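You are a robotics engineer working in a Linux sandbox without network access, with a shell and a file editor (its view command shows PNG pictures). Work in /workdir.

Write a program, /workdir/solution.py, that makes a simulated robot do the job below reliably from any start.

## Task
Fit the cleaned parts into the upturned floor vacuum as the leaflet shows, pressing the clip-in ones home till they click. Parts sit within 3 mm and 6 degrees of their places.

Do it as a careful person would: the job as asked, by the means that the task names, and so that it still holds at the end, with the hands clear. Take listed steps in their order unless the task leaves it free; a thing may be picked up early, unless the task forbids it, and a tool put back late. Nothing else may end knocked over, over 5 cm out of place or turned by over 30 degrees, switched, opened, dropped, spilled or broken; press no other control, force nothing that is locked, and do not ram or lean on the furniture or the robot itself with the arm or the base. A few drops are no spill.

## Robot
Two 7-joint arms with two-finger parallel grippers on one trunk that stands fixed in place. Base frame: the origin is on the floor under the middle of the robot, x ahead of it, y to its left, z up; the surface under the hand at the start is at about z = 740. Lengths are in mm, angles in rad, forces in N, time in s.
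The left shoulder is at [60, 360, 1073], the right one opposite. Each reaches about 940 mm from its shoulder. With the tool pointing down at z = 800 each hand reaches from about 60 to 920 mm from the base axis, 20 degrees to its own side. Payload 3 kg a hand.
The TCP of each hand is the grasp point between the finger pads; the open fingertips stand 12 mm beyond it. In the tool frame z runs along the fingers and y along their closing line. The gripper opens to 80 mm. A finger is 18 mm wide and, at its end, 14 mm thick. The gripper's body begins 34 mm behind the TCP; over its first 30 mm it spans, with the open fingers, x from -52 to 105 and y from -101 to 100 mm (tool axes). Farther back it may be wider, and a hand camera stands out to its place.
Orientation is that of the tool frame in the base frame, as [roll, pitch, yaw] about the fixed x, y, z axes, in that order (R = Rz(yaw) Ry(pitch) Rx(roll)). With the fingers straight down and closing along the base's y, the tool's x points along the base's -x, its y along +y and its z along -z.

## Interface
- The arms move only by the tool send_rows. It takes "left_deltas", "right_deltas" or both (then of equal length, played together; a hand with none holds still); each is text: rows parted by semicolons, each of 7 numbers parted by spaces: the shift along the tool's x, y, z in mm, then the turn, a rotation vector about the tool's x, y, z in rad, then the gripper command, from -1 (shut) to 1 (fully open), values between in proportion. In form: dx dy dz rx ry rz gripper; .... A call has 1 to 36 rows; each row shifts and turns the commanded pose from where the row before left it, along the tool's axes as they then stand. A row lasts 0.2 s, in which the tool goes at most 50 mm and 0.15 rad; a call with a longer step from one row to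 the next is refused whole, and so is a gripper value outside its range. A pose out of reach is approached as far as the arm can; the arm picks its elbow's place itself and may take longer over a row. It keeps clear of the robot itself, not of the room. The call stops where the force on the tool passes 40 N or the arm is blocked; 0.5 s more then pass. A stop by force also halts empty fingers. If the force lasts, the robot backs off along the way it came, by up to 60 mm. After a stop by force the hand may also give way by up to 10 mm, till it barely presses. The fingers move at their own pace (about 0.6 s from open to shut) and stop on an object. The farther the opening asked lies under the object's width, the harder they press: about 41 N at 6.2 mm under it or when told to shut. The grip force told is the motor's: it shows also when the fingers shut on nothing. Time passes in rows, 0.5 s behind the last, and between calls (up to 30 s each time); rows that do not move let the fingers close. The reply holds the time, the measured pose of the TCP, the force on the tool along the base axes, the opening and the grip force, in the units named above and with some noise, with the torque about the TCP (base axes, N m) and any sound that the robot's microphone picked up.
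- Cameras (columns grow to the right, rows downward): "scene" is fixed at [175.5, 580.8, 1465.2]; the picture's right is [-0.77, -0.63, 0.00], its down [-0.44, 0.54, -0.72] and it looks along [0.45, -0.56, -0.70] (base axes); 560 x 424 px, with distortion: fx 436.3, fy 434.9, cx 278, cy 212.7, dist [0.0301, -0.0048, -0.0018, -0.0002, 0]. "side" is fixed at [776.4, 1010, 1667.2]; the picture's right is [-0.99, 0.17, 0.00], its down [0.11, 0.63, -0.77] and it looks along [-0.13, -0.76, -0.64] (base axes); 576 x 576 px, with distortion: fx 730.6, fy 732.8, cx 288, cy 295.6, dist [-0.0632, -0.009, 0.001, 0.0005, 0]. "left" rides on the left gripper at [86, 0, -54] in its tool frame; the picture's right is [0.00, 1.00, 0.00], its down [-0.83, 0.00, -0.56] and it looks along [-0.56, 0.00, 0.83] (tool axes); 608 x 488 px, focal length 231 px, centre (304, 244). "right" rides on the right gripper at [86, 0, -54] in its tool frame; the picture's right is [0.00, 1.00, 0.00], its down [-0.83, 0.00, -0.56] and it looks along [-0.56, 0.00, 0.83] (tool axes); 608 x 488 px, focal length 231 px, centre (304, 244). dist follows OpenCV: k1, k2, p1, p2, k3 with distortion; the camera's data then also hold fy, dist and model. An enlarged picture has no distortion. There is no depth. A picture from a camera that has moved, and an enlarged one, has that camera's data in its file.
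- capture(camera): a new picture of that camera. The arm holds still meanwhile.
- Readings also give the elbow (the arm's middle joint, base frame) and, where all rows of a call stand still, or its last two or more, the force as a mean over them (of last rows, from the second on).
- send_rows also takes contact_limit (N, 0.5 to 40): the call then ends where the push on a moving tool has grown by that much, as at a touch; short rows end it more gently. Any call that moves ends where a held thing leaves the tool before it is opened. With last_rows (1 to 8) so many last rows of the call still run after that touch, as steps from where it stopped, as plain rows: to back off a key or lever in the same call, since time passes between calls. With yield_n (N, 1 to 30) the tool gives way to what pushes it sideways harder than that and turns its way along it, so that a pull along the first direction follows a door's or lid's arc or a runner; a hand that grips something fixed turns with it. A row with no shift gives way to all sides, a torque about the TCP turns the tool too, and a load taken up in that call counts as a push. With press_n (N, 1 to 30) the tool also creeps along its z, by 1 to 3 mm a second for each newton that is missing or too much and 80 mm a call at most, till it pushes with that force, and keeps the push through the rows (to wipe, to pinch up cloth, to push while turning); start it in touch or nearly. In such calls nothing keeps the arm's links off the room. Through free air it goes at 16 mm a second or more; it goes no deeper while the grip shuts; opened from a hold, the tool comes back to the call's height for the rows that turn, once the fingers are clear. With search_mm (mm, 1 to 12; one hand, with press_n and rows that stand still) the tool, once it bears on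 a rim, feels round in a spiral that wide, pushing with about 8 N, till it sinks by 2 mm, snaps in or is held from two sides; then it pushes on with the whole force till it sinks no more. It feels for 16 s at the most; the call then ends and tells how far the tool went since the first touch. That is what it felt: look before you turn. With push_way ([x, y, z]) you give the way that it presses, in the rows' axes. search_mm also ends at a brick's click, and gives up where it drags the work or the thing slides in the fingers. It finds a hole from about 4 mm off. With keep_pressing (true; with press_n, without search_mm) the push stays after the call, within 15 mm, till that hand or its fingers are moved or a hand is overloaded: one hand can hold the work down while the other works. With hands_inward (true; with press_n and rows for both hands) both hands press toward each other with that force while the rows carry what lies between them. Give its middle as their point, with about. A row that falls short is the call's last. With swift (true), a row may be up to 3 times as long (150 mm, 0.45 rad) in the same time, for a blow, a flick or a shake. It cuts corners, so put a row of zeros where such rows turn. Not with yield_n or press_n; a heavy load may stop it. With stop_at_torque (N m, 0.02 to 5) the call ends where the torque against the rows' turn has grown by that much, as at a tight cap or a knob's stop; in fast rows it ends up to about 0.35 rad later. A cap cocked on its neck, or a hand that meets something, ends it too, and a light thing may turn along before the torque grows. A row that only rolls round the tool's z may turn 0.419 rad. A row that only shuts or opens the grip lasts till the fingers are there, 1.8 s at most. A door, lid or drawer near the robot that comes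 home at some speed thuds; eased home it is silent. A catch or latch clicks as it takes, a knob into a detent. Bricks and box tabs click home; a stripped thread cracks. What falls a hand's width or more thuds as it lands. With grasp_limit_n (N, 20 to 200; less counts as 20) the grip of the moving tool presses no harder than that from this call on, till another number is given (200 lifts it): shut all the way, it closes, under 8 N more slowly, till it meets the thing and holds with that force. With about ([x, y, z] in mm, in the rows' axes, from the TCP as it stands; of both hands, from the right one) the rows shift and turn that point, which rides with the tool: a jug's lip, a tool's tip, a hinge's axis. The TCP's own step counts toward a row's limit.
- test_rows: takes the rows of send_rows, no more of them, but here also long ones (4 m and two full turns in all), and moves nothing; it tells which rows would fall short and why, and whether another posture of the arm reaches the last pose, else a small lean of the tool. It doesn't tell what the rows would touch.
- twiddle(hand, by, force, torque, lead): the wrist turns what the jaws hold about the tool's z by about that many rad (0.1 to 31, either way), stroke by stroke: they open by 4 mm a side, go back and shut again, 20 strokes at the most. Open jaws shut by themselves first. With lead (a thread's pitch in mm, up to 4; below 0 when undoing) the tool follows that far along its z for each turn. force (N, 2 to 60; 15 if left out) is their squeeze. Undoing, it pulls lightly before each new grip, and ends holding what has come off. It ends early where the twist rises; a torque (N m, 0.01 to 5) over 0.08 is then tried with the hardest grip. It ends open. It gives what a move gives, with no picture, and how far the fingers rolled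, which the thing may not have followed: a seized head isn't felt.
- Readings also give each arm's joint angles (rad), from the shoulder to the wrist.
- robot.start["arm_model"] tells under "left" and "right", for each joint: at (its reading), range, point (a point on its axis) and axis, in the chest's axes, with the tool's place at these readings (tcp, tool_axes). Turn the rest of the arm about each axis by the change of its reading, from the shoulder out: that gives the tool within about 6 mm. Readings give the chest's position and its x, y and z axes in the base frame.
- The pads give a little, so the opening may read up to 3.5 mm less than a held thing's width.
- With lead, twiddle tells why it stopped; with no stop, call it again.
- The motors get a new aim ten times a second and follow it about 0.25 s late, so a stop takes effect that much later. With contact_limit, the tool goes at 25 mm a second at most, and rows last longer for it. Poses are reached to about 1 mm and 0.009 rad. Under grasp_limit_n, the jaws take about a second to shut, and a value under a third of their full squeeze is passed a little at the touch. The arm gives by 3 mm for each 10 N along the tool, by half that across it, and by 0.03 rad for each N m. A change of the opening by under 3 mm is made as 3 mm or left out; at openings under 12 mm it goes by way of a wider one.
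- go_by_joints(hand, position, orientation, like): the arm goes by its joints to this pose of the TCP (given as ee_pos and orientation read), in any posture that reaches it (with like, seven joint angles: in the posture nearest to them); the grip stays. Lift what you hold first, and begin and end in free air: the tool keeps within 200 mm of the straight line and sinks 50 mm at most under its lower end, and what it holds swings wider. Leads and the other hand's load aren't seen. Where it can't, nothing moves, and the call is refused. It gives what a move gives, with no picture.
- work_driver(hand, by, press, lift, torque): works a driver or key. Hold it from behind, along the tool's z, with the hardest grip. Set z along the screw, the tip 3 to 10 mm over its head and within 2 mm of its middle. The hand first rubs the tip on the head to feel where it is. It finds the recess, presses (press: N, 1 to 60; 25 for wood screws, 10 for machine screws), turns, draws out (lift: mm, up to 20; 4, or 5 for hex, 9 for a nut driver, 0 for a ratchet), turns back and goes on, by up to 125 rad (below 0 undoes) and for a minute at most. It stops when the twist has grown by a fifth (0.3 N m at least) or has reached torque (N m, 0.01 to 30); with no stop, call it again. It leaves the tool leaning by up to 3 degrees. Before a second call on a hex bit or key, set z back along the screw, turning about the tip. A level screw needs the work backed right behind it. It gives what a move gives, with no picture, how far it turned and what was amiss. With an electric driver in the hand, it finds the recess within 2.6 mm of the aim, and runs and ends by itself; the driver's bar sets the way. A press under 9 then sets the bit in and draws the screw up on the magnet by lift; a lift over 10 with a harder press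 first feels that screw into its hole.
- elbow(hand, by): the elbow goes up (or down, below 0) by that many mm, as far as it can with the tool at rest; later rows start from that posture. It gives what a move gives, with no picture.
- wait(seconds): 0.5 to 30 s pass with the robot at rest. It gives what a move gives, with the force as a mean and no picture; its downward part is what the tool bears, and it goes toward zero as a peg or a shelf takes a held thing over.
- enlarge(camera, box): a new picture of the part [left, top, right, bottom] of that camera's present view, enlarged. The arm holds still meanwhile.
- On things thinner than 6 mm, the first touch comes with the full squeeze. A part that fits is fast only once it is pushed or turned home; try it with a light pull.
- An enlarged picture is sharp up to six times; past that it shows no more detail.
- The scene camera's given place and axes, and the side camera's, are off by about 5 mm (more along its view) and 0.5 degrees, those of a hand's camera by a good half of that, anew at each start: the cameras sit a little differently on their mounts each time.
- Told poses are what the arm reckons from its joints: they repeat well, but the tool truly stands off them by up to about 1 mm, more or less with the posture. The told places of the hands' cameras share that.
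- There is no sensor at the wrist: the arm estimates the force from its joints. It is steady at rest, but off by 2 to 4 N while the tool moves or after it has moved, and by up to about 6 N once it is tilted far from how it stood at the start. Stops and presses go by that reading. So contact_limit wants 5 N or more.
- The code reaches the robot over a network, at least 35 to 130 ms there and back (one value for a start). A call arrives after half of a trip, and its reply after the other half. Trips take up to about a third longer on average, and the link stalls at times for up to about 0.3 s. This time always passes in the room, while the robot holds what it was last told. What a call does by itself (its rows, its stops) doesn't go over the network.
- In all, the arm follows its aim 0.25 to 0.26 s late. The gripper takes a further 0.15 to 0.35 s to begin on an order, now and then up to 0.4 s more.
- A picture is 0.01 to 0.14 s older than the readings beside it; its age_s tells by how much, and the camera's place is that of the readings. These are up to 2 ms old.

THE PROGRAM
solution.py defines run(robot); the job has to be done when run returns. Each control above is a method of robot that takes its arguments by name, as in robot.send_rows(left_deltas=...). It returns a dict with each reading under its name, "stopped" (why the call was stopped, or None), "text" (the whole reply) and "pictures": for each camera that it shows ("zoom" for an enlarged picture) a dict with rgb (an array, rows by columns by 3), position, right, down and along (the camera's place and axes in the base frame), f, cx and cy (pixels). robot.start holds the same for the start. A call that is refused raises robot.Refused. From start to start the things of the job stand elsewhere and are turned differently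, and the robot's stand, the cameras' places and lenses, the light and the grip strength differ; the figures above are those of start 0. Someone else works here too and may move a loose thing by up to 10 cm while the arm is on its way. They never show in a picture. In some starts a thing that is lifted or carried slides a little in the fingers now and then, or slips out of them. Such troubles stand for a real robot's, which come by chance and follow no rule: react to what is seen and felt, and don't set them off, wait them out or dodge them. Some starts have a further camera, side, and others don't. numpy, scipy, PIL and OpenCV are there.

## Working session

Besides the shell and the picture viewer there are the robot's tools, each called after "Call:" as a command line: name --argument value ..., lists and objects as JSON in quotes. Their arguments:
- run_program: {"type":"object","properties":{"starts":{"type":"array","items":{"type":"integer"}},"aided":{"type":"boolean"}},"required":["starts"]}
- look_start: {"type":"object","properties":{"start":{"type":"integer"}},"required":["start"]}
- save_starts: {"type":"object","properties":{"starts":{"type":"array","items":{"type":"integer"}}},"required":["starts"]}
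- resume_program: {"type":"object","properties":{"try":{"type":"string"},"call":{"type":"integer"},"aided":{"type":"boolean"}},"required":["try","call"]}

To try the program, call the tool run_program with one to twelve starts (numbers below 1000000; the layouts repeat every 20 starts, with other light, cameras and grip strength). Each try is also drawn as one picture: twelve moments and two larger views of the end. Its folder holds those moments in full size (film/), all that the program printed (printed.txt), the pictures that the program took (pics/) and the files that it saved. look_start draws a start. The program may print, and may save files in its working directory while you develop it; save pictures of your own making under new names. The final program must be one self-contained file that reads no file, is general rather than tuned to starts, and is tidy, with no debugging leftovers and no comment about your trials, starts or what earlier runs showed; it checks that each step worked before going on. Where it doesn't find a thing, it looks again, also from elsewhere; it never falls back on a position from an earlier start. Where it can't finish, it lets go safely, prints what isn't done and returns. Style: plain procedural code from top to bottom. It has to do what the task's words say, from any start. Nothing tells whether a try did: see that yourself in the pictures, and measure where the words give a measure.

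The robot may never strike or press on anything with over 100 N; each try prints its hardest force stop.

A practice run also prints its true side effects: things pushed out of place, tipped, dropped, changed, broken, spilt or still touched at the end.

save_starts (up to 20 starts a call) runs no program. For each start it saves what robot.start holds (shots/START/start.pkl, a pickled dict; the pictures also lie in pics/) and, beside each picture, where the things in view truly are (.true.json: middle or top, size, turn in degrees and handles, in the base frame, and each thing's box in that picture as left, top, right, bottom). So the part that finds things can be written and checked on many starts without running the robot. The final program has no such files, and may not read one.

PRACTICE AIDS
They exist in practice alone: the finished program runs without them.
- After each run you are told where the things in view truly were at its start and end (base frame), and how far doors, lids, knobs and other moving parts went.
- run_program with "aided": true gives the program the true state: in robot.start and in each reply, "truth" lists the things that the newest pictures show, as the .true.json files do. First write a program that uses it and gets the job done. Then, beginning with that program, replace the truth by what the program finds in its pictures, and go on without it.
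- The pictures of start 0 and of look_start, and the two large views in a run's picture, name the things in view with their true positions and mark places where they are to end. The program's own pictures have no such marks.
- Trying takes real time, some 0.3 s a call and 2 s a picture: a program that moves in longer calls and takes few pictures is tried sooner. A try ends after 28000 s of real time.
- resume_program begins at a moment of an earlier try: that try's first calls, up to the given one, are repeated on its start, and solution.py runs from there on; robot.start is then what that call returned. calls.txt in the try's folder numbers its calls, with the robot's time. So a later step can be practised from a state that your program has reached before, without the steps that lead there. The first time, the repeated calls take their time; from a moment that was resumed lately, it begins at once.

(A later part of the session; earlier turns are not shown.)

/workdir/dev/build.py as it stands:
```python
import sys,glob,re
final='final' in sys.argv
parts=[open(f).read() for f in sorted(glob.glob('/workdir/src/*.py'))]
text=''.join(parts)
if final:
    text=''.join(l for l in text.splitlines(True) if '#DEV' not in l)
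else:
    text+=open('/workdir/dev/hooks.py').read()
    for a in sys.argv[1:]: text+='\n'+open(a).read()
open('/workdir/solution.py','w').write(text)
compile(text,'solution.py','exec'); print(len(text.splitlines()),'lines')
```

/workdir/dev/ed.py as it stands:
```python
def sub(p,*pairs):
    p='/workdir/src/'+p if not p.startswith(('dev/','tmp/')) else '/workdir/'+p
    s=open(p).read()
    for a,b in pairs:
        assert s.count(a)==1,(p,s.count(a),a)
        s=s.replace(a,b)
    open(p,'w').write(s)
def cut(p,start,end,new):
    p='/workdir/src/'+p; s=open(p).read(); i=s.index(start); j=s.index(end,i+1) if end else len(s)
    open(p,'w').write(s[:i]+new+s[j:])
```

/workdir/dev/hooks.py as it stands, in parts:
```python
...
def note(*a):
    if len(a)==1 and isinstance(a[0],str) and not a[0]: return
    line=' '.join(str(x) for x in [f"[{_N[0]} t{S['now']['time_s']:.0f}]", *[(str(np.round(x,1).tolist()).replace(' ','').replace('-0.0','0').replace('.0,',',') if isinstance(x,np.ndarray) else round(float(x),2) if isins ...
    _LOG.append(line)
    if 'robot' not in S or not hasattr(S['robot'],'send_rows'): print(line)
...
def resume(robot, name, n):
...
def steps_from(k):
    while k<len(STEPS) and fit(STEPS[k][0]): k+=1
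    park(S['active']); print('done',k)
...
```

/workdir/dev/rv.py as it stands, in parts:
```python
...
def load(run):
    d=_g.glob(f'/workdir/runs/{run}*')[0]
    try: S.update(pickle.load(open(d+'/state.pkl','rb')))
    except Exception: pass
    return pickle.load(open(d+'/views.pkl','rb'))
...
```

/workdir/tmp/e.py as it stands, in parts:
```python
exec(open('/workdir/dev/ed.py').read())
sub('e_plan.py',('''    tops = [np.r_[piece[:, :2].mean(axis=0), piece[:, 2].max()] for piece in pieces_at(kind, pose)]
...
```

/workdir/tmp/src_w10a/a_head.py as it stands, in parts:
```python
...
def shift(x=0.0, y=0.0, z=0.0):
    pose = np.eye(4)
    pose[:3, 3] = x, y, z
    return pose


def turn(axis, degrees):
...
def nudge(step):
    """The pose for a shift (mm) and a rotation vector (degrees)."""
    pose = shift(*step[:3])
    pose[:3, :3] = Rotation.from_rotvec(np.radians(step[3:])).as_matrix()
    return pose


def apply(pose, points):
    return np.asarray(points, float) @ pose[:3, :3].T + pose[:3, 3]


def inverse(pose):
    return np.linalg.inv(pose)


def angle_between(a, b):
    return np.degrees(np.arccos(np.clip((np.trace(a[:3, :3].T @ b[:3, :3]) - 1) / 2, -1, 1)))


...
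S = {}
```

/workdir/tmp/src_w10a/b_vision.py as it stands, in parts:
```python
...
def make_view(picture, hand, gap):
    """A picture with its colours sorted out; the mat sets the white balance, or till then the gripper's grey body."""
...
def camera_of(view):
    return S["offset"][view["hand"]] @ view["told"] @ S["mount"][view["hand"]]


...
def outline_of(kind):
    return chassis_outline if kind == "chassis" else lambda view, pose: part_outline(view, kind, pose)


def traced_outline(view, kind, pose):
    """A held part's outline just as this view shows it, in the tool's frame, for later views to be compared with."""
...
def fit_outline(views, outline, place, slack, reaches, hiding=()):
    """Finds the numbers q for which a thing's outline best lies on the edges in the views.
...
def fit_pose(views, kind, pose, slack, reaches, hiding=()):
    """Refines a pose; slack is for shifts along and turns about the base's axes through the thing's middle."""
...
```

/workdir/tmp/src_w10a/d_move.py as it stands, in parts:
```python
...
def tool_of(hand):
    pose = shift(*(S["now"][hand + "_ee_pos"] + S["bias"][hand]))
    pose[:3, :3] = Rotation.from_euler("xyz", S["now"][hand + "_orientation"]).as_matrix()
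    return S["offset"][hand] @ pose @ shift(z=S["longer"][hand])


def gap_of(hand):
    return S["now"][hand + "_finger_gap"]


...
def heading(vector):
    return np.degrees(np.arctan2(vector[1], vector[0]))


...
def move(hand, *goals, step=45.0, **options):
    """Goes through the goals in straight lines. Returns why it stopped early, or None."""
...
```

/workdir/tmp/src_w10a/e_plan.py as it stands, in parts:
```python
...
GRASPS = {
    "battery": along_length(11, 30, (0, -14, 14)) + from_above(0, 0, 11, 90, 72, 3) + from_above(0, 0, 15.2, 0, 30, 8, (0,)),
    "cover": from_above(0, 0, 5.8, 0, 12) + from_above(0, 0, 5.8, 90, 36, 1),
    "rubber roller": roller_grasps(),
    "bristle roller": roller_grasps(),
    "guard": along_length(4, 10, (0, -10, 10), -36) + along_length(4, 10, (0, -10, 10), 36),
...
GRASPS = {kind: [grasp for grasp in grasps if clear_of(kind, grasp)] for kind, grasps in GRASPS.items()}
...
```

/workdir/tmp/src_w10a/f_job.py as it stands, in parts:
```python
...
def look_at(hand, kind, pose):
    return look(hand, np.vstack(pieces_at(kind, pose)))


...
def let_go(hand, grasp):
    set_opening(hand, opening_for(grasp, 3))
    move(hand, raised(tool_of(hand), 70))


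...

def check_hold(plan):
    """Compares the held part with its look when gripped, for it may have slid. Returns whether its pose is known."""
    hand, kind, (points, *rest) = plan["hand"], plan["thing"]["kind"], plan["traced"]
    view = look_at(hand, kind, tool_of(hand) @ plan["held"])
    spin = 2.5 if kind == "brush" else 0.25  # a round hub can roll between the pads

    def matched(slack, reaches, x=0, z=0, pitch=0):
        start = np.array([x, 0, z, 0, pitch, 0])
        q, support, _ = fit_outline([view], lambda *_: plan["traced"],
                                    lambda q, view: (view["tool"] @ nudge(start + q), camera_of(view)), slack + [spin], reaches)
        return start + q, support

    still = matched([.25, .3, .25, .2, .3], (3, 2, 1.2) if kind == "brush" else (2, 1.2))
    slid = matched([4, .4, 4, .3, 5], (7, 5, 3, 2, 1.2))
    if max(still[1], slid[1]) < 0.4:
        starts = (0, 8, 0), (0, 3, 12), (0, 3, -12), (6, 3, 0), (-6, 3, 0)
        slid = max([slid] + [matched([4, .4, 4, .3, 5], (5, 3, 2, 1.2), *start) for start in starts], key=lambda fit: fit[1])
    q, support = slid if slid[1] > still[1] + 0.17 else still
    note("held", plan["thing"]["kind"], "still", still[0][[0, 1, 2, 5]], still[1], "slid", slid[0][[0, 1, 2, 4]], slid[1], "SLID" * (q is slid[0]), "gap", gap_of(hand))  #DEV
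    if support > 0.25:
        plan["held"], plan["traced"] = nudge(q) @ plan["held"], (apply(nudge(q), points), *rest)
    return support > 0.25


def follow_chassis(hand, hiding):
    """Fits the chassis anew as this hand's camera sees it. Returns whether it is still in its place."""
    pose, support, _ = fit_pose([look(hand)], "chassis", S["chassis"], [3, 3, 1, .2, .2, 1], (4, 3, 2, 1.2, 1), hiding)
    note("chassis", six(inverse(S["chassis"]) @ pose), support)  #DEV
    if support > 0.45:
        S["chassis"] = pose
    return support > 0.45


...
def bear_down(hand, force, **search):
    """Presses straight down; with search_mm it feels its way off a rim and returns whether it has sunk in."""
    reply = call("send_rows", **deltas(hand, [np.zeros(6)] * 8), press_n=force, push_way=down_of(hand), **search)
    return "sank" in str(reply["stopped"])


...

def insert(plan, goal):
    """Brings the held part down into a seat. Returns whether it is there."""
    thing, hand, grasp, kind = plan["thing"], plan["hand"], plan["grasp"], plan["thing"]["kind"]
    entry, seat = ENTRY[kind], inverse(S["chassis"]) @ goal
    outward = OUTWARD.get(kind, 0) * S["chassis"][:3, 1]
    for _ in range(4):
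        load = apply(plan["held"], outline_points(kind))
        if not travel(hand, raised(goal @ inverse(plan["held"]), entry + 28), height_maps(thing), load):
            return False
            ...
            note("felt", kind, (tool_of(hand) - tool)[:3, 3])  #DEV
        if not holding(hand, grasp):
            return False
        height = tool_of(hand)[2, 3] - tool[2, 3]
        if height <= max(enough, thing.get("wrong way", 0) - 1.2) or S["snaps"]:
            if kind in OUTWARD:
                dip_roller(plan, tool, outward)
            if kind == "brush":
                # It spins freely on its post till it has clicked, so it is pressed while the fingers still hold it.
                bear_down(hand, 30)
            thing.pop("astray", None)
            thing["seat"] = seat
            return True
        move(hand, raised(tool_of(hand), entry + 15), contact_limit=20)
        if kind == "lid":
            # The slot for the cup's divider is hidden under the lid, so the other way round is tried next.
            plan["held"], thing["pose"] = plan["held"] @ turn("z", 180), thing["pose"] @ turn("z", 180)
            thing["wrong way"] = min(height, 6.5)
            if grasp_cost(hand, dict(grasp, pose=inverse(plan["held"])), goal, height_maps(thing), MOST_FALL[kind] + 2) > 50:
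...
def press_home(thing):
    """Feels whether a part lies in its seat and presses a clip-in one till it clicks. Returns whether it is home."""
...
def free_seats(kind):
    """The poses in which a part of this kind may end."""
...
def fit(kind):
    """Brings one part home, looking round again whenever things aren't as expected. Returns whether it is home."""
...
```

```bash
cd /workdir; cat > tmp/e1.py <<'EOF'
exec(open('/workdir/dev/ed.py').read())
cut('f_job.py','def check_hold(plan):','def follow_chassis','''def spin_of(view, held):
    """By how much a brush has clearly turned about its round hub between the pads."""
    fits = []
    for start in range(-24, 25, 8):
        def place(q, view):
            return view["tool"] @ shift(*q[:3]) @ held @ turn("z", start + q[3]), camera_of(view)

        q, support, _ = fit_outline([view], outline_of("brush"), place, [1.5, .4, 1.5, 4], (4, 2.5, 1.5, 1))
        fits.append((support, start + q[3]))
    support, spin = max(fits)
    note("spin", spin, support)  #DEV
    return spin if support > 0.35 and abs(spin) > 3 else 0


def check_hold(plan):
    """Compares the held part with its look when gripped, for it may have slid. Returns whether its pose is known."""
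    hand, kind, (points, *rest) = plan["hand"], plan["thing"]["kind"], plan["traced"]
    view = look_at(hand, kind, tool_of(hand) @ plan["held"])

    def matched(slack, reaches, x=0, z=0, pitch=0):
        start = np.array([x, 0, z, 0, pitch, 0])
        q, support, _ = fit_outline([view], lambda *_: plan["traced"],
                                    lambda q, view: (view["tool"] @ nudge(start + q), camera_of(view)), slack, reaches)
        return start + q, support

    tight, loose = [.25, .3, .25, .2, .3, .25], [4, .4, 4, .3, 5, .25]
    still, slid = matched(tight, (2, 1.2)), matched(loose, (7, 5, 3, 2, 1.2))
    if max(still[1], slid[1]) < 0.4:
        starts = (0, 8, 0), (0, 3, 12), (0, 3, -12), (6, 3, 0), (-6, 3, 0)
        slid = max([slid] + [matched(loose, (5, 3, 2, 1.2), *start) for start in starts], key=lambda fit: fit[1])
    q, support = slid if slid[1] > still[1] + 0.17 else still
    note("held", plan["thing"]["kind"], "still", still[0][[0, 1, 2, 5]], still[1], "slid", slid[0][[0, 1, 2, 4]], slid[1], "SLID" * (q is slid[0]), "gap", gap_of(hand))  #DEV
    if support <= 0.25:
        return False
    held = nudge(q) @ plan["held"]
    if kind == "brush":
        held = held @ turn("z", spin_of(view, held))
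    plan["held"], plan["traced"] = held, (apply(held @ inverse(plan["held"]), points), *rest)
    return True


''')
sub('f_job.py',('''def insert(plan, goal):''','''def set_brush(plan, goal):
    """A brush spins freely on its post till it has clicked, so it is turned right and pressed while it is still held."""
    hand = plan["hand"]
    if not S["snaps"] and check_hold(plan):
        askew = heading((inverse(goal) @ tool_of(hand) @ plan["held"])[:3, 0])
        note("askew", askew)  #DEV
        if abs(askew) > 2.5:
            move(hand, goal @ turn("z", -askew) @ inverse(goal) @ tool_of(hand))
    bear_down(hand, 30)


def insert(plan, goal):'''),('''                # It spins freely on its post till it has clicked, so it is pressed while the fingers still hold it.
                bear_down(hand, 30)
''','''                set_brush(plan, goal)
'''))
EOF
python3 tmp/e1.py; cat > dev/x199.py <<'EOF'
def _run(robot):
    resume(robot,'038_start199',703); S['opening']['right']=gap_of('right'); S['active']='right'
    for t in S['things']: print(t['kind'],'seat' in t,end='; ')
    steps_from(11)
EOF
python3 dev/build.py dev/x199.py; sed -n 696,708p runs/038_start199/calls.txt
```

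```text
1999 lines
696 1028.2 s send_rows
697 1029.2 s send_rows
698 1031.3 s send_rows
699 1032.5 s send_rows
700 1033.6 s test_rows
701 1039.0 s send_rows
702 1039.2 s test_rows
703 1039.4 s test_rows
704 1041.0 s send_rows
705 1041.1 s test_rows
706 1048.9 s send_rows
707 1049.8 s send_rows
708 1049.9 s enlarge
```

```bash
cd /workdir; cat > dev/x199.py <<'EOF'
def _run(robot):
    resume(robot,'038_start199',718)
    R=_pickle.load(open('/workdir/runs/038_start199/views.pkl','rb')); g=next(r for r in R if r['call']==715)
    v=make_view(dict(g,rgb=cv2.imdecode(g['png'],1)),g['hand'],g['gap'])
    th=min([t for t in S['things'] if t['kind']=='brush'],key=lambda t:np.linalg.norm((t['pose']-v['tool'])[:3,3]))
    pose,sup,_=fit_pose([v],'brush',th['pose'],[1.5,1.5,.3,.2,.2,.5],(3,2,1.2,1))
    held=inverse(v['tool'])@pose
    grasp=min(GRASPS['brush'],key=lambda q:angle_between(q['pose'],inverse(held)))
    goal=min(free_seats('brush'),key=lambda s:np.linalg.norm(s[:3,3]-[509.8,56.5,797.5])+angle_between(s,tool_of('right')@held))
    plan=dict(thing=th,hand='right',grasp=grasp,held=held,traced=traced_outline(v,'brush',pose))
    print(insert(plan,goal)); let_go('right',grasp); print(press_home(th))
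    steps_from(12)
EOF
python3 dev/build.py dev/x199.py
```

```text
2007 lines
```

Call:
resume_program --try "038_start199" --call 718

```text
start 199: the program ran to its end; ended at 1143 s after 58 calls; force stops 0; side effects: none; picture: runs/039_start199/film.png
truly, at the start (base frame, mm): floor vacuum chassis middle [585.0, 142.0, 773.0], turned -86.0 degrees; bristle roller middle [422.0, 395.0, 754.0], turned -90.0 degrees; rubber roller middle [487.0, 433.0, 754.0], turned -75.0 degrees; battery pack middle [373.0, 46.0, 750.0], turned 19.0 degrees; dust cup middle [425.0, -96.0, 762.0], turned -81.0 degrees; pleated filter middle [379.0, -228.0, 757.0], turned 2.0 degrees; brush guard middle [658.0, 475.0, 746.0], turned -6.0 degrees; wheel unit middle [608.0, 361.0, 755.0], turned -65.0 degrees; wheel unit middle [350.0, 335.0, 755.0], turned -86.0 degrees; battery cover middle [578.0, -228.0, 747.0], turned -73.0 degrees; ball caster middle [336.0, -149.0, 752.0], turned -101.0 degrees; corner brush middle [796.0, -138.0, 748.0], turned -119.0 degrees; corner brush middle [772.0, -259.0, 748.0], turned 117.0 degrees; dust cup lid middle [574.0, -95.0, 746.0], turned -80.0 degrees; caster stand middle [499.0, -205.0, 749.0], turned -90.0 degrees; red label bottle middle [579.0, -350.0, 800.0], turned -90.0 degrees
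truly, at the end (base frame, mm): floor vacuum chassis middle [585.0, 143.0, 773.0], turned -86.0 degrees; bristle roller middle [576.0, 143.0, 785.0], turned -86.0 degrees; rubber roller middle [609.0, 144.0, 785.0], turned -86.0 degrees; battery pack middle [521.0, 139.0, 784.0], turned -86.0 degrees; dust cup middle [670.0, 148.0, 784.0], turned -86.0 degrees; pleated filter middle [672.0, 112.0, 783.0], turned 94.0 degrees; brush guard middle [593.0, 143.0, 801.0], turned -86.0 degrees; wheel unit middle [600.0, 40.0, 794.0], turned -86.0 degrees; wheel unit middle [585.0, 247.0, 794.0], turned 94.0 degrees; battery cover middle [521.0, 138.0, 802.0], turned 94.0 degrees; ball caster middle [472.0, 135.0, 803.0], turned -145.0 degrees; corner brush middle [502.0, 211.0, 806.0], turned -86.0 degrees; corner brush middle [519.0, 60.0, 806.0], turned 34.0 degrees; dust cup lid middle [670.0, 148.0, 809.0], turned -86.0 degrees
True
True
done 13
calls 776 t 1143 real 709 MB 191 surveys 2 {'=====': 1, 'felt': 1, 'SLID': 1, 'again': 1}
```

```bash
cd /workdir; grep -v -E "test_rows|ELBOW|by: 200" runs/039_start199/log.txt | cut -c1-170
```

```text
[721 t1067] held brush still [0,0,0,0.0] 0.01 slid [-2.9,0,-1.3,0.1] 0.45 SLID gap 21.8
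[721 t1067] spin -11.42 0.98
[722 t1067] chassis [1.3,0.8,-0.1,0,0,0.0] 0.93
[728 t1074]     {'contact_limit': 8} stopped in row 1 (right hand): TOUCH {} p [515.2,46.2,820.6] F [0,0,0.2] gap 21.8
[728 t1074] down brush short 0.0 [0.7,0.8,9.4] enough 3.0
[729 t1078]     {'press_n': 9, 'push_way': [0.007999914666939736, 0.006592394871462471, 0.999946269404102], 'search_mm': 4} stopped in row 8 (right hand): it sank and bea
[729 t1078] felt brush [1.2,-1.7,2.6]
[730 t1078] held brush still [0,0,0,0.0] 0.57 slid [-1.1,0,0.3,1.1] 0.62  gap 21.8
[730 t1078] spin -0.48 0.61
[730 t1078] askew 0.27
[731 t1081]     {'press_n': 30, 'push_way': [0.009999833334166664, -0.0015925732845046064, 0.999948732207618]}  {'heard': 'snap'} p [515.5,43.6,812.2] F [-9.3,-10.8,28.9]
[739 t1092] pressed brush [-0.4,0.1,0.6] [-5.0, -3.8, 11.8] 1
[739 t1092] pressed brush [-0.4,0.1,0.6] [-5.0, -3.8, 11.8] 1
[742 t1093] ===== brush right [-4.2,-7.2,17.4,7.9,-13.6,59.6] [499.5,218.9,797.8] True 1.02  
[746 t1098] last look brush [-0.1,-0.4,0.0] 0.12 0.94
[753 t1106] gripped brush 22.3 [-0.3,-0.3,0.1,0.1,0.2,0.0] pushed [0.2,0] 0.91
[757 t1114] held brush still [0,0,0.1,0] 1.0 slid [0.1,0,0.2,-0.6] 1.0  gap 22.2
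[757 t1114] spin 0.12 1.0
[758 t1114] chassis [0.1,0.3,-0.2,0,0,0.1] 0.9
[762 t1119] down brush short 0.0 [0.5,0.1,1.4] enough 3.0
[763 t1119] held brush still [0,0,0,0.0] 0.98 slid [0.1,0,0,0.2] 0.98  gap 22.2
[763 t1119] spin 0.05 0.98
[763 t1119] askew 0.09
[764 t1122]     {'press_n': 30, 'push_way': [0.2638389280461357, 0.0003929127931735221, 0.9645666724840759]}  {'heard': 'snap'} p [501,211,814.7] F [-8.5,-9,27.3] gap 22.
[772 t1133] pressed brush [0.7,0.7,0.1] [-3.3, -4.3, 10.4] 1
[772 t1133] pressed brush [0.7,0.7,0.1] [-3.3, -4.3, 10.4] 1
[776 t1143]     {'hand': 'right', 'by': 200}  {'right hand out of reach, approached as far as the arm can': 'row 1'} p [249.4,-699.5,1131.6] F [0.5,-1.1,-0.3] gap 0.0
[776 t1143] real seconds 709.28
```

```bash
cd /workdir; python3 dev/build.py final; cat > tmp/lint.py <<'EOF'
import ast,re
src=open('/workdir/solution.py').read(); t=ast.parse(src)
names=[n.name for n in t.body if isinstance(n,ast.FunctionDef)]
for n in t.body:
    if isinstance(n,ast.Assign):
        names+=[x.id for tg in n.targets for x in ast.walk(tg) if isinstance(x,ast.Name)]
    if isinstance(n,(ast.Import,ast.ImportFrom)): names+=[a.asname or a.name for a in n.names]
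print('unused',[n for n in names if len(re.findall(r'\b'+n+r'\b',src))<2])
print('dups',{n for n in names if names.count(n)>1})
for f in [n for n in ast.walk(t) if isinstance(n,ast.FunctionDef)]:
    st={x.id for x in ast.walk(f) if isinstance(x,ast.Name) and isinstance(x.ctx,ast.Store)}|{a.arg for a in f.args.args}
    ld={x.id for x in ast.walk(f) if isinstance(x,ast.Name) and isinstance(x.ctx,ast.Load)}
    if st-ld-{'_'}: print(f.name,st-ld-{'_'})
import builtins
allst={x.id for x in ast.walk(t) if isinstance(x,ast.Name) and isinstance(x.ctx,ast.Store)}|{a.arg for x in ast.walk(t) if isinstance(x,ast.arguments) for a in x.args+([x.vararg] if x.vararg else [])+([x.kwarg] if x.kwarg else [])}|{n.name for n in ast.walk(t) if isinstance(n,ast.FunctionDef)}|set(names)|{h.name for h in ast.walk(t) if isinstance(h,ast.ExceptHandler)}
print('undefined',{x.id for x in ast.walk(t) if isinstance(x,ast.Name)}-allst-set(dir(builtins)))
keys=re.findall(r'S\["(\w+)"\]',src); print('S keys once',[k for k in set(keys) if keys.count(k)<2])
for i,l in enumerate(src.split('\n')):
    if len(l)>130: print(i+1,len(l),l.strip()[:70])
EOF
python3 tmp/lint.py
```

```text
1884 lines
unused []
dups {'GRASPS'}
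viewpoint {'hand'}
undefined {'sides'}
S keys once []
522 131 layers = [(plain, lathe((CHASSIS_RADIUS, -DECK_HEIGHT), (CHASSIS_RADIU
603 131 """The last fit of a pose, and its rating. A part that is astray may l
847 131 aside = (S["now"][hand + "_elbow"] - shoulder) @ unit(np.cross([0, 0, 
1065 131 grasps = [grasp for x, cost in ((-45, 0), (45, 0), (-22, 8), (22, 8), 
1084 131 if grasp["width"] < 77 and clear_of(kind, grasp, np.vstack([HAND_BODY,
1109 138 for aside in (0, -5, 5) for grasp in from_above(x, 0, 4, closing, widt
1162 132 return min(grasp_cost(hand, grasp, thing["pose"], maps, most_short(thi
1237 132 leans = [np.eye(4)] + [turn("z", way) @ turn("y", lean) @ turn("z", -w
1516 138 q, support, _ = fit_outline([view], outline_of(kind), lambda q, view: 
1807 132 if not ease_of_taking(thing, height_maps(thing, *near)) <= good_enough
```

```bash
cd /workdir; grep -v "#DEV" src/c_find.py
```

```text
# ---------------------------------------------------------------- finding things in a plan of the table

CELL, MAP_CORNER, MAP_CELLS = 2.0, np.array([100.0, -760.0]), (530, 760)
PLAN = np.stack(np.indices(MAP_CELLS), axis=-1) * CELL + MAP_CORNER
LEAFLET_DEPTH, LEAFLET_HEIGHT = 193, 265


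def cells_of(points):
    return (points[..., :2] - MAP_CORNER) / CELL


def disc(radius):
    return cv2.getStructuringElement(cv2.MORPH_ELLIPSE, (2 * int(round(radius / CELL)) + 1,) * 2)


def lay_flat(view, image, z):
    """An image of the view as it falls on the level z of the plan."""
    lens = np.array([[view["f"], 0, view["centre"][0]], [0, view["f"], view["centre"][1]], [0, 0, 1]])
    level = np.array([[0, CELL, MAP_CORNER[0]], [CELL, 0, MAP_CORNER[1]], [0, 0, z], [0, 0, 1]])
    return cv2.warpPerspective(image, lens @ inverse(camera_of(view))[:3] @ level, MAP_CELLS[::-1],
                               flags=cv2.INTER_LINEAR | cv2.WARP_INVERSE_MAP)


def plan_of(views, images, z, hiding=()):
    """The mean of the views' images on the level z; steep views count most."""
    total, weights = np.zeros((2, *MAP_CELLS), np.float32)
    for view, image in zip(views, images):
        eye = camera_of(view)[:3, 3]
        slant = np.hypot(PLAN[:, :1, 0] - eye[0], PLAN[:1, :, 1] - eye[1]) / max(eye[2] - z, 1)
        weight = lay_flat(view, open_pixels(view, hiding).astype(np.float32), z) * ramp(slant, 1.6, 0.3).astype(np.float32) ** 2
        total += weight * lay_flat(view, image, z)
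        weights += weight
    return total / (weights + 0.01)


def colour_plan(views, colour, z, hiding=()):
    return plan_of(views, (share_of(view, colour) for view in views), z, hiding)


def largest_patch(mask):
    _, labels, stats, _ = cv2.connectedComponentsWithStats(mask.astype(np.uint8))
    return labels == 1 + np.argmax(stats[1:, cv2.CC_STAT_AREA]) if len(stats) > 1 else labels > 0


def find_mat(views):
    seen = cv2.morphologyEx((colour_plan(views, "mat", S["table"]) > 0.5).astype(np.uint8), cv2.MORPH_OPEN, disc(8))
    seen = seen & largest_patch(cv2.dilate(seen, disc(50)))
    mat = np.zeros(MAP_CELLS, np.uint8)
    if seen.any():
        fill(mat, np.argwhere(seen)[:, ::-1], 1)
    return mat


def facing(views, point, count, hiding=()):
    """The views that show a point best."""
    rated = []
    for view in views:
        camera = camera_of(view)
        if sample(open_pixels(view, hiding), project(view, [[point]]))[0, 0]:
            rated.append((np.linalg.norm((point - camera[:3, 3]) * [2, 2, 1]), view))
    return [view for _, view in sorted(rated, key=lambda entry: entry[0])[:count]]


def find_chassis(views):
    """The chassis' pose from its round grey deck and the pattern of its pockets, or None."""
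    z = S["table"] + DECK_HEIGHT
    radius = np.hypot(*(np.indices((161, 161)) - 80)) * CELL
    inside, outside = abs(radius - CHASSIS_RADIUS + 10) < 7, abs(radius - CHASSIS_RADIUS - 12) < 7
    score = cv2.filter2D(colour_plan(views, "white", z), -1, inside / inside.sum() - outside / outside.sum()) * S["mat"]
    centre = shift(*PLAN.reshape(-1, 2)[np.argmax(score)], z)
    light = plan_of(views, [view["light"] for view in views], z)
    points, ways = chassis_edges()

    def contrast(pose):
        deck, off = (sample(light, cells_of(apply(pose, points + side * ways))[None, :, ::-1]) for side in (-3, 3))
        return -np.mean(np.clip(deck - off, -0.3, 0.3))

    views = facing(views, centre[:3, 3], 5)
    guesses = sorted((centre @ turn("z", yaw) for yaw in range(0, 360, 2)), key=contrast)
    other = next(pose for pose in guesses if angle_between(pose, guesses[0]) > 20)
    fits = [fit_pose(views, "chassis", pose, [6, 6, 6, .01, .01, 4], (7, 5, 3)) for pose in (guesses[0], other)]
    pose, support, _ = max(fits, key=lambda fit: fit[1])
    return pose if score.max() > 0.4 and support > 0.35 else None


def top_view(kind, pose):
    """A part seen from above: for each of its colours a template of the cells in that colour, and its usual height."""
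    colours = sorted({colour for colour, _ in SHAPES[kind]} - {"steel"})
    pieces = sorted(zip(pieces_at(kind, pose), SHAPES[kind]), key=lambda entry: entry[0][:, 2].max())
    half = int(max(np.linalg.norm(corners[:, :2], axis=1).max() for corners, _ in pieces) / CELL) + 8
    labels, heights = np.zeros((2, 8 * half + 4, 8 * half + 4), np.float32)
    for corners, (colour, _) in pieces:
        pixels = corners[:, 1::-1] / CELL * 4 + 4 * half + 1.5
        fill(labels, pixels, colours.index(colour) + 1 if colour in colours else -1)
        fill(heights, pixels, float(corners[:, 2].max()))
    whole, *shares = (cv2.resize(mask.astype(np.float32), (2 * half + 1,) * 2, interpolation=cv2.INTER_AREA)
                      for mask in [labels != 0] + [labels == index + 1 for index in range(len(colours))])
    ring = cv2.dilate(whole, disc(12)) - cv2.dilate(whole, disc(2))
    weights = np.sqrt([share.sum() for share in shares])
    return ({colour: (share / share.sum() - ring / ring.sum()) * weight / weights.sum()
             for colour, share, weight in zip(colours, shares, weights) if weight > 1}, np.median(heights[labels != 0]))


def guesses_for(views, kind, rest, region):
    """The poses in a region of the plan at which a part, resting so on the table, matches the colours best."""
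    (templates, height), floor, hiding = top_view(kind, rest), S["table"], chassis_pieces()
    rows, columns = (slice(max(cells.min() - 50, 0), cells.max() + 50) for cells in np.nonzero(region))
    plans = {colour: colour_plan(views, colour, floor + height - 2, hiding)[rows, columns] for colour in templates}
    yaws = np.arange(0, 360, 10)
    scores = np.array([sum(cv2.filter2D(plans[colour], -1, template, borderType=cv2.BORDER_CONSTANT)
                           for colour, template in top_view(kind, turn("z", yaw) @ rest)[0].items() if colour in plans)
                       for yaw in yaws])
    best, places, poses = scores.max(axis=0) * region[rows, columns], PLAN[rows, columns], []
    while len(poses) < 6 and best.max() > 0.2:
        row, column = np.unravel_index(np.argmax(best), best.shape)
        poses.append(shift(*places[row, column], floor) @ turn("z", yaws[np.argmax(scores[:, row, column])]) @ rest)
        best[np.linalg.norm(places - places[row, column], axis=2) < 40] = 0
    return poses


def explained(view, colour):
    """How far the chassis and the parts seated in it account for a colour at each pixel."""
    plain, mask = colour in ("black", "white"), np.zeros(view["light"].shape, np.float32)
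    layers = [(plain, lathe((CHASSIS_RADIUS, -DECK_HEIGHT), (CHASSIS_RADIUS, 0))), (colour == "white", lathe((CHASSIS_RADIUS, 0)))]
    layers += [(plain, LABEL)] + [(plain, block(x, y, length, width, 0, 0)) for x, y, length, width, _, _ in POCKETS]
    seated = [(name == colour, apply(thing["seat"], corners).clip([-np.inf, -np.inf, 0]))
              for thing in S["things"] if "seat" in thing for name, corners in SHAPES[thing["kind"]]]
    for shows, corners in layers + sorted(seated, key=lambda layer: layer[1][:, 2].max()):
        fill(mask, project(view, apply(S["chassis"], corners)), float(shows))
    deck = mask * share_of(view, "white") * view["open"] > 0.5
    mask = cv2.dilate(mask, np.ones((5, 5)))
    if colour == "white" and deck.any():
        # The white parts are a little warmer than the deck, but not than its label.
        warmth = cv2.GaussianBlur(view["chroma"][..., 0] - view["chroma"][..., 1], (0, 0), 1)
        mask *= np.maximum(ramp(warmth - np.median(warmth[deck]), 0.045, 0.015), silhouette(view, [apply(S["chassis"], LABEL)]))
    return mask


def unexplained(view, colour, doubt):
    """The share of a colour, cut down to `doubt` where the chassis accounts for it."""
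    if colour not in view.setdefault("explained", {}):
        view["explained"][colour] = np.uint8(255 * explained(view, colour))
    return share_of(view, colour) * (1 - view["explained"][colour] * np.float32((1 - doubt) / 255))


def own_colours(view, kind):
    return np.max([share_of(view, colour) for colour, _ in SHAPES[kind] if colour != "steel"], axis=0)


def likeness(view, kind, pose, hiding=()):
    """How far a part's colours fill its silhouette and end there: up to 1, or None if it is out of sight."""
    mask, shown = silhouette(view, pieces_at(kind, pose)), open_pixels(view, hiding) > 0
    if np.sum(shown & (mask > 0)) <= 0.3 * mask.sum() or mask.sum() < 30:
        return None
    distance = cv2.distanceTransform(1 - mask, cv2.DIST_L2, 3) / pixels_per_mm(view, pose[:3, 3])
    ring = shown & (distance > 2.5) & (distance < 9)
    rated = []
    for colour in {colour for colour, _ in SHAPES[kind]} - {"steel"}:
        area = shown & (silhouette(view, [apply(pose, corners) for name, corners in SHAPES[kind] if name == colour]) > 0)
        rated.append(share_of(view, colour)[area].mean() if area.any() else 1.0)
    colours = [colour for colour in (*HUES, "black", "white") if colour in dict(SHAPES[kind])]
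    own = np.max([unexplained(view, colour, 0.35) for colour in colours], axis=0)
    telling = unexplained(view, colours[0], 0)
    return float((own[shown & (mask > 0)].mean() - telling[ring].sum() / max(ring.sum(), 1)) * ramp(min(rated), -0.1, 0.1))


def middle_of(kind, pose):
    return apply(pose, [0, 0, max(corners[:, 2].max() for _, corners in SHAPES[kind]) / 2])


def right_way_round(view, kind, pose):
    """Tells the cup's ends apart by its divider, the filter's sides by its pleats, a brush's underside by its socket."""
    def light(xs, ys, z):
        grid = np.dstack([*np.meshgrid(xs, ys), np.full((len(ys), len(xs)), z)])
        return sample(view["light"], project(view, apply(pose, grid)))

    def ridge(x):
        profile = np.median(light(x + np.arange(-7, 7.1, 0.5), np.arange(-18, 19, 2), 44), axis=0)
        return np.max(profile[8:-8] - np.maximum(profile[:-16], profile[16:]))

    if kind == "cup" and ridge(-13.6) > ridge(13.6):
        return pose @ turn("z", 180)
    if kind == "filter":
        top = light(np.arange(-12, 12, 0.5), np.arange(-12, 12, 0.5), 35)
        if np.abs(np.diff(top.mean(axis=1))).mean() > np.abs(np.diff(top.mean(axis=0))).mean():
            return pose @ turn("z", 90)
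    if kind == "brush" and abs(pose[2, 2]) > 0.7:
        middle, rim = (light(span, span, 16 * (pose[2, 2] > 0)) for span in (np.arange(-2, 2.1), np.array([-4.6, 4.6])))
        if (np.median(rim) - np.median(middle) > 0.35) == (pose[2, 2] > 0):
            return pose @ shift(z=16) @ turn("x", 180)
    return pose


def refined(views, kind, pose, astray=False):
    """A resting part's pose, made exact on the views, and how sure it is that the part is there."""
    poses, hiding = [pose], [] if astray else chassis_pieces()
    if kind in ("wheel", "caster") and abs(pose[2, 2]) < 0.5 and not astray:
        middle = 32 if kind == "wheel" else 19.5
        poses.append(pose @ shift(z=middle) @ turn("x", 180) @ shift(z=-middle))
    poses = [fit_pose(views, kind, pose, [6, 6, .01, .01, .01, 8], (7, 5, 3), hiding)[0] for pose in poses]
    return max((judged(views, kind, pose, [3, 3, .1, .01, .01, 3], astray) for pose in poses), key=lambda fit: fit[1])


def judged(views, kind, pose, slack, astray):
    """The last fit of a pose, and its rating. A part that is astray may lie on the chassis, where some of its edges don't show."""
    hiding = [] if astray else chassis_pieces()
    pose, support, weakest = fit_pose(views, kind, right_way_round(views[0], kind, pose), slack, (3, 2, 1.2), hiding)
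    rated = [value for value in (likeness(view, kind, pose, hiding) for view in views) if value is not None]
    return pose, np.mean(rated or [0]) * (0.75 * support if astray else np.sqrt(support * weakest))


def sightings(views, kind, region):
    """Poses at which the views may show a part of this kind resting on the table."""
    found, region = [], region & (1 - footprint(chassis_pieces(), 4)) & ~S["leaflet"]
    for rest in resting_poses(kind) if region.any() else ():
        for pose in guesses_for(views, kind, rest, region):
            near = facing(views, middle_of(kind, pose), 4, chassis_pieces())
            if near:
                pose, sure = refined(near, kind, pose)
                found.append({"kind": kind, "pose": pose, "sure": sure})
    return found


VOXEL, VOXELS = 3.0, np.array([110, 110, 50])


def evidence(view, colour, grid):
    """For points in space: positive where the view shows a colour that nothing known explains, negative where another."""
    loose = [apply(thing["pose"], corners) for thing in S["things"] if "seat" not in thing
             for name, corners in SHAPES[thing["kind"]] if name == colour]
    shown = (unexplained(view, colour, 0.6) - 0.5) * open_pixels(view, loose) * (colour != "steel")
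    return (sample(shown, project(view, grid)) * ~under_deck(view, grid)).ravel()


def surface_of(kind, ways, random):
    """Points on a part's surface, their colours, and how much of each is seen from each of these ways."""
    hulls = [ConvexHull(corners) for _, corners in SHAPES[kind]]
    triangles = np.vstack([hull.points[hull.simplices] for hull in hulls])
    normals = np.vstack([hull.equations[:, :3] for hull in hulls])
    colours = np.concatenate([[colour] * len(hull.simplices) for (colour, _), hull in zip(SHAPES[kind], hulls)])
    areas = np.linalg.norm(np.cross(triangles[:, 1] - triangles[:, 0], triangles[:, 2] - triangles[:, 0]), axis=1)
    chosen = np.searchsorted(np.cumsum(areas), np.linspace(0, areas.sum(), 240, endpoint=False))
    points = np.einsum("ij,ijk->ik", random.dirichlet([1, 1, 1], len(chosen)), triangles[chosen])
    seen = np.clip(ways @ normals[chosen].T, 0, None)
    for distance in (0.5, 3, 7, 12, 18, 26, 36):
        for hull in hulls:
            seen *= np.max((points + distance * ways[:, None]) @ hull.equations[:, :3].T + hull.equations[:, 3], axis=2) > -0.01
    keep = seen.max(axis=0) > 0
    return points[keep], colours[chosen][keep], np.float32(seen[:, keep] / seen.sum(axis=1).mean())


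def same_way_up(kind, pose):
    """Of the poses that look alike, the one that the grasps are made for."""
    if kind in ("wheel", "caster"):
        return min((pose @ turn("z", yaw) for yaw in range(0, 360, 180 if kind == "wheel" else 3)), key=lambda pose: pose[2, 0])
    rolls = range(0, 360, 90) if "roller" in kind else [0]
    return max((pose @ shift(z=14) @ turn("x", roll) @ shift(z=-14) for roll in rolls), key=lambda pose: pose[2, 2])


def tumbled_guesses(views, kind, near, ground):
    """The poses near a point, turned any way, at which a part rests on the ground and best covers its colours in the views."""
    random, middle = np.random.default_rng(0), middle_of(kind, np.eye(4))
    corner = np.r_[near[:2] - VOXEL * VOXELS[:2] / 2, S["table"] - 6]
    grid = corner + VOXEL * np.stack(np.indices(VOXELS), axis=-1).reshape(-1, VOXELS[2], 3)
    heights = (grid[..., 2] - sample(cv2.erode(ground, disc(4)), cells_of(grid)[..., ::-1])).ravel()
    ways = Rotation.random(200, 0).as_matrix()[:, 2]
    points, colours, seen = surface_of(kind, ways, random)
    names, which = np.unique(colours, return_inverse=True)
    solids = np.array([[evidence(view, colour, grid) for colour in names] for view in views])

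    def score(turns, places):
        cells = np.round(((points - middle) @ turns.transpose(0, 2, 1) + places[:, None] - corner) / VOXEL).astype(int)
        cells = np.ravel_multi_index(np.moveaxis(cells, -1, 0), VOXELS, "clip")
        total = 0.01 * turns[:, 2, 2] - 0.01 * np.clip(abs(heights[cells].min(axis=1) - 2) - 3, 0, None)
        for view, solid in zip(views, solids):
            toward = np.einsum("ij,ijk->ik", camera_of(view)[:3, 3] - places, turns)
            total += np.sum(seen[np.argmax(toward @ ways.T, axis=1)] * solid[which, cells], axis=1) / len(views)
        return total

    odds = np.exp(16 * solids.max(axis=1).mean(axis=0, dtype=float)) * (heights > 2) * (heights < 40) + 1e-9
    places = grid.reshape(-1, 3)[random.choice(len(odds), 20000, p=odds / odds.sum())]
    angles = random.uniform(-np.pi, np.pi, (20000, 3)) * np.where(random.random((20000, 1)) < 0.3, [0.1, 0.1, 1], 1)
    turns = Rotation.from_euler("xyz", angles).as_matrix()
    best = np.argsort(-score(turns, places))[:200]
    turns, places = turns[best], places[best]
    for spread in np.geomspace(7, 0.6, 40):
        steps = random.normal(size=(8, 200, 6)) * spread * (np.arange(8) > 0)[:, None, None]
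        turns = Rotation.from_rotvec(steps[..., 3:].reshape(-1, 3) / 25).as_matrix().reshape(8, 200, 3, 3) @ turns
        places = places + steps[..., :3]
        best = score(turns.reshape(-1, 3, 3), places.reshape(-1, 3)).reshape(8, 200).argmax(axis=0), np.arange(200)
        turns, places = turns[best], places[best]
    poses = []
    for index in np.argsort(-score(turns, places)):
        pose = shift(*places[index])
        pose[:3, :3] = turns[index]
        pose = same_way_up(kind, pose @ shift(*-middle))
        if len(poses) < 10 and all(apart(kind, pose, other) > 10 for other in poses):
            poses.append(pose)
    return poses


def apart(kind, a, b):
    """The farthest that any corner of a part lies apart between two poses."""
    return np.linalg.norm(np.vstack(pieces_at(kind, a)) - np.vstack(pieces_at(kind, b)), axis=1).max()


def tumbled_sightings(views, kind, guesses):
    """Poses at which the views may show a part that doesn't rest on the table in its usual way."""
    found = []
    for pose in guesses:
        pose = fit_pose(views, kind, pose, [5, 5, 5, 8, 8, 8], (7, 5, 3))[0]
        pose, sure = judged(views, kind, pose, [2, 2, 2, 3, 3, 3], True)
        likely = kind in ("wheel", "caster", "brush") or pose[2, 2] > 0
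        found.append({"kind": kind, "pose": same_way_up(kind, pose), "sure": sure * (1 if likely else 0.8), "astray": True})
    return found


def footprint(pieces, margin=0):
    mask = np.zeros(MAP_CELLS, np.uint8)
    for piece in pieces:
        fill(mask, cells_of(piece)[:, ::-1], 1)
    return cv2.dilate(mask, disc(margin))


def table_pixels(view, tops):
    """1 where the line of sight reaches the mat, a known thing, or a wide smooth stretch of a neighbouring table."""
    chroma = cv2.blur(view["chroma"], (3, 3))
    smooth = np.hypot(*np.gradient(cv2.GaussianBlur(view["light"], (0, 0), 0.6))) < 0.016
    free = cv2.morphologyEx((share_of(view, "mat") > 0.5).astype(np.uint8), cv2.MORPH_OPEN, np.ones((3, 3)))
    for colour, corners in tops:
        off = np.linalg.norm(chroma - colour, axis=2) / (0.05 + 0.25 * np.linalg.norm(colour))
        top = (smooth | (np.linalg.norm(colour) > 0.2)) & (off < 1) & silhouette(view, [corners])
        _, labels, stats, _ = cv2.connectedComponentsWithStats(cv2.morphologyEx(top, cv2.MORPH_OPEN, disc(8)))
        free |= (labels > 0) & (stats[labels, cv2.CC_STAT_AREA] > 2500)
    for thing in S["things"]:
        shown = silhouette(view, pieces_at(thing["kind"], pose_of(thing)))
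        free |= cv2.dilate(shown if "seat" in thing else shown & (own_colours(view, thing["kind"]) > 0.2), np.ones((5, 5)))
    return (free | silhouette(view, chassis_pieces())) & view["open"]


def add_leaflet(heights):
    """The widest hidden patch of the mat is the leaflet, which leans back from its foot."""
    patch = PLAN[largest_patch(cv2.morphologyEx((heights > 0) & cv2.erode(S["mat"], disc(12)), cv2.MORPH_OPEN, disc(24)))]
    if len(patch) < 2000:
        return
    edge = np.array([(patch[patch[:, 1] == y, 0].min(), y) for y in np.unique(patch[:, 1])])
    ways = [turn("z", yaw)[:2, :2] for yaw in np.arange(-30, 30.1, 0.5)]
    way = min(ways, key=lambda way: np.subtract(*np.percentile(edge @ way[:, 0], [55, 10])))
    depth, across = (edge @ way).T
    foot = np.percentile(depth, 25)
    low, high = np.percentile(across[depth < foot + 20], [0, 100])
    depth, across = np.moveaxis(PLAN @ way, -1, 0)
    behind = (depth > foot - 10) & (across > low - 10) & (across < high + 10)
    heights[behind] = LEAFLET_HEIGHT * ramp(depth[behind], foot - 4, foot - 4 + LEAFLET_DEPTH)
    S["leaflet"] = behind & (depth > foot + 10) & (across > low) & (across < high)


def map_clutter(views):
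    """The height of all else on the tables: each column of the plan is solid up to the first free line of sight."""
    (front, right), (back, left) = PLAN[S["mat"] > 0].min(axis=0), PLAN[S["mat"] > 0].max(axis=0)
    S["front"], S["back"] = front, back
    chroma = np.dstack([plan_of(views, [view["chroma"][..., k] for view in views], S["table"]) for k in (0, 1)])
    tops = []
    for edge, side in ((right, -1), (left, 1)):
        inward, beyond = PLAN[..., 0] - front, side * (PLAN[..., 1] - edge)
        border = (np.minimum(inward, beyond) > 8) & (np.minimum(inward, beyond) < 22) & (np.maximum(inward, beyond) < 300)
        corners = block((front + back) / 2, edge + side * 200, back - front, 410, S["table"], S["table"])
        tops += [(np.median(chroma[border], axis=0), corners)] if border.any() else []
    clear = [255 * table_pixels(view, tops) for view in views]
    heights, solid = np.zeros(MAP_CELLS, np.float32), np.ones(MAP_CELLS, bool)
    for level in range(0, 280, 8):
        for view, free in zip(views, clear):
            solid &= lay_flat(view, free, S["table"] + level) < 200
        heights[solid] = level + 8
    heights = cv2.morphologyEx(heights, cv2.MORPH_OPEN, disc(6))
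    heights[PLAN[..., 0] < front + 16] = 0
    add_leaflet(heights)
    heights[PLAN[..., 0] > back] = 700
    return heights
```

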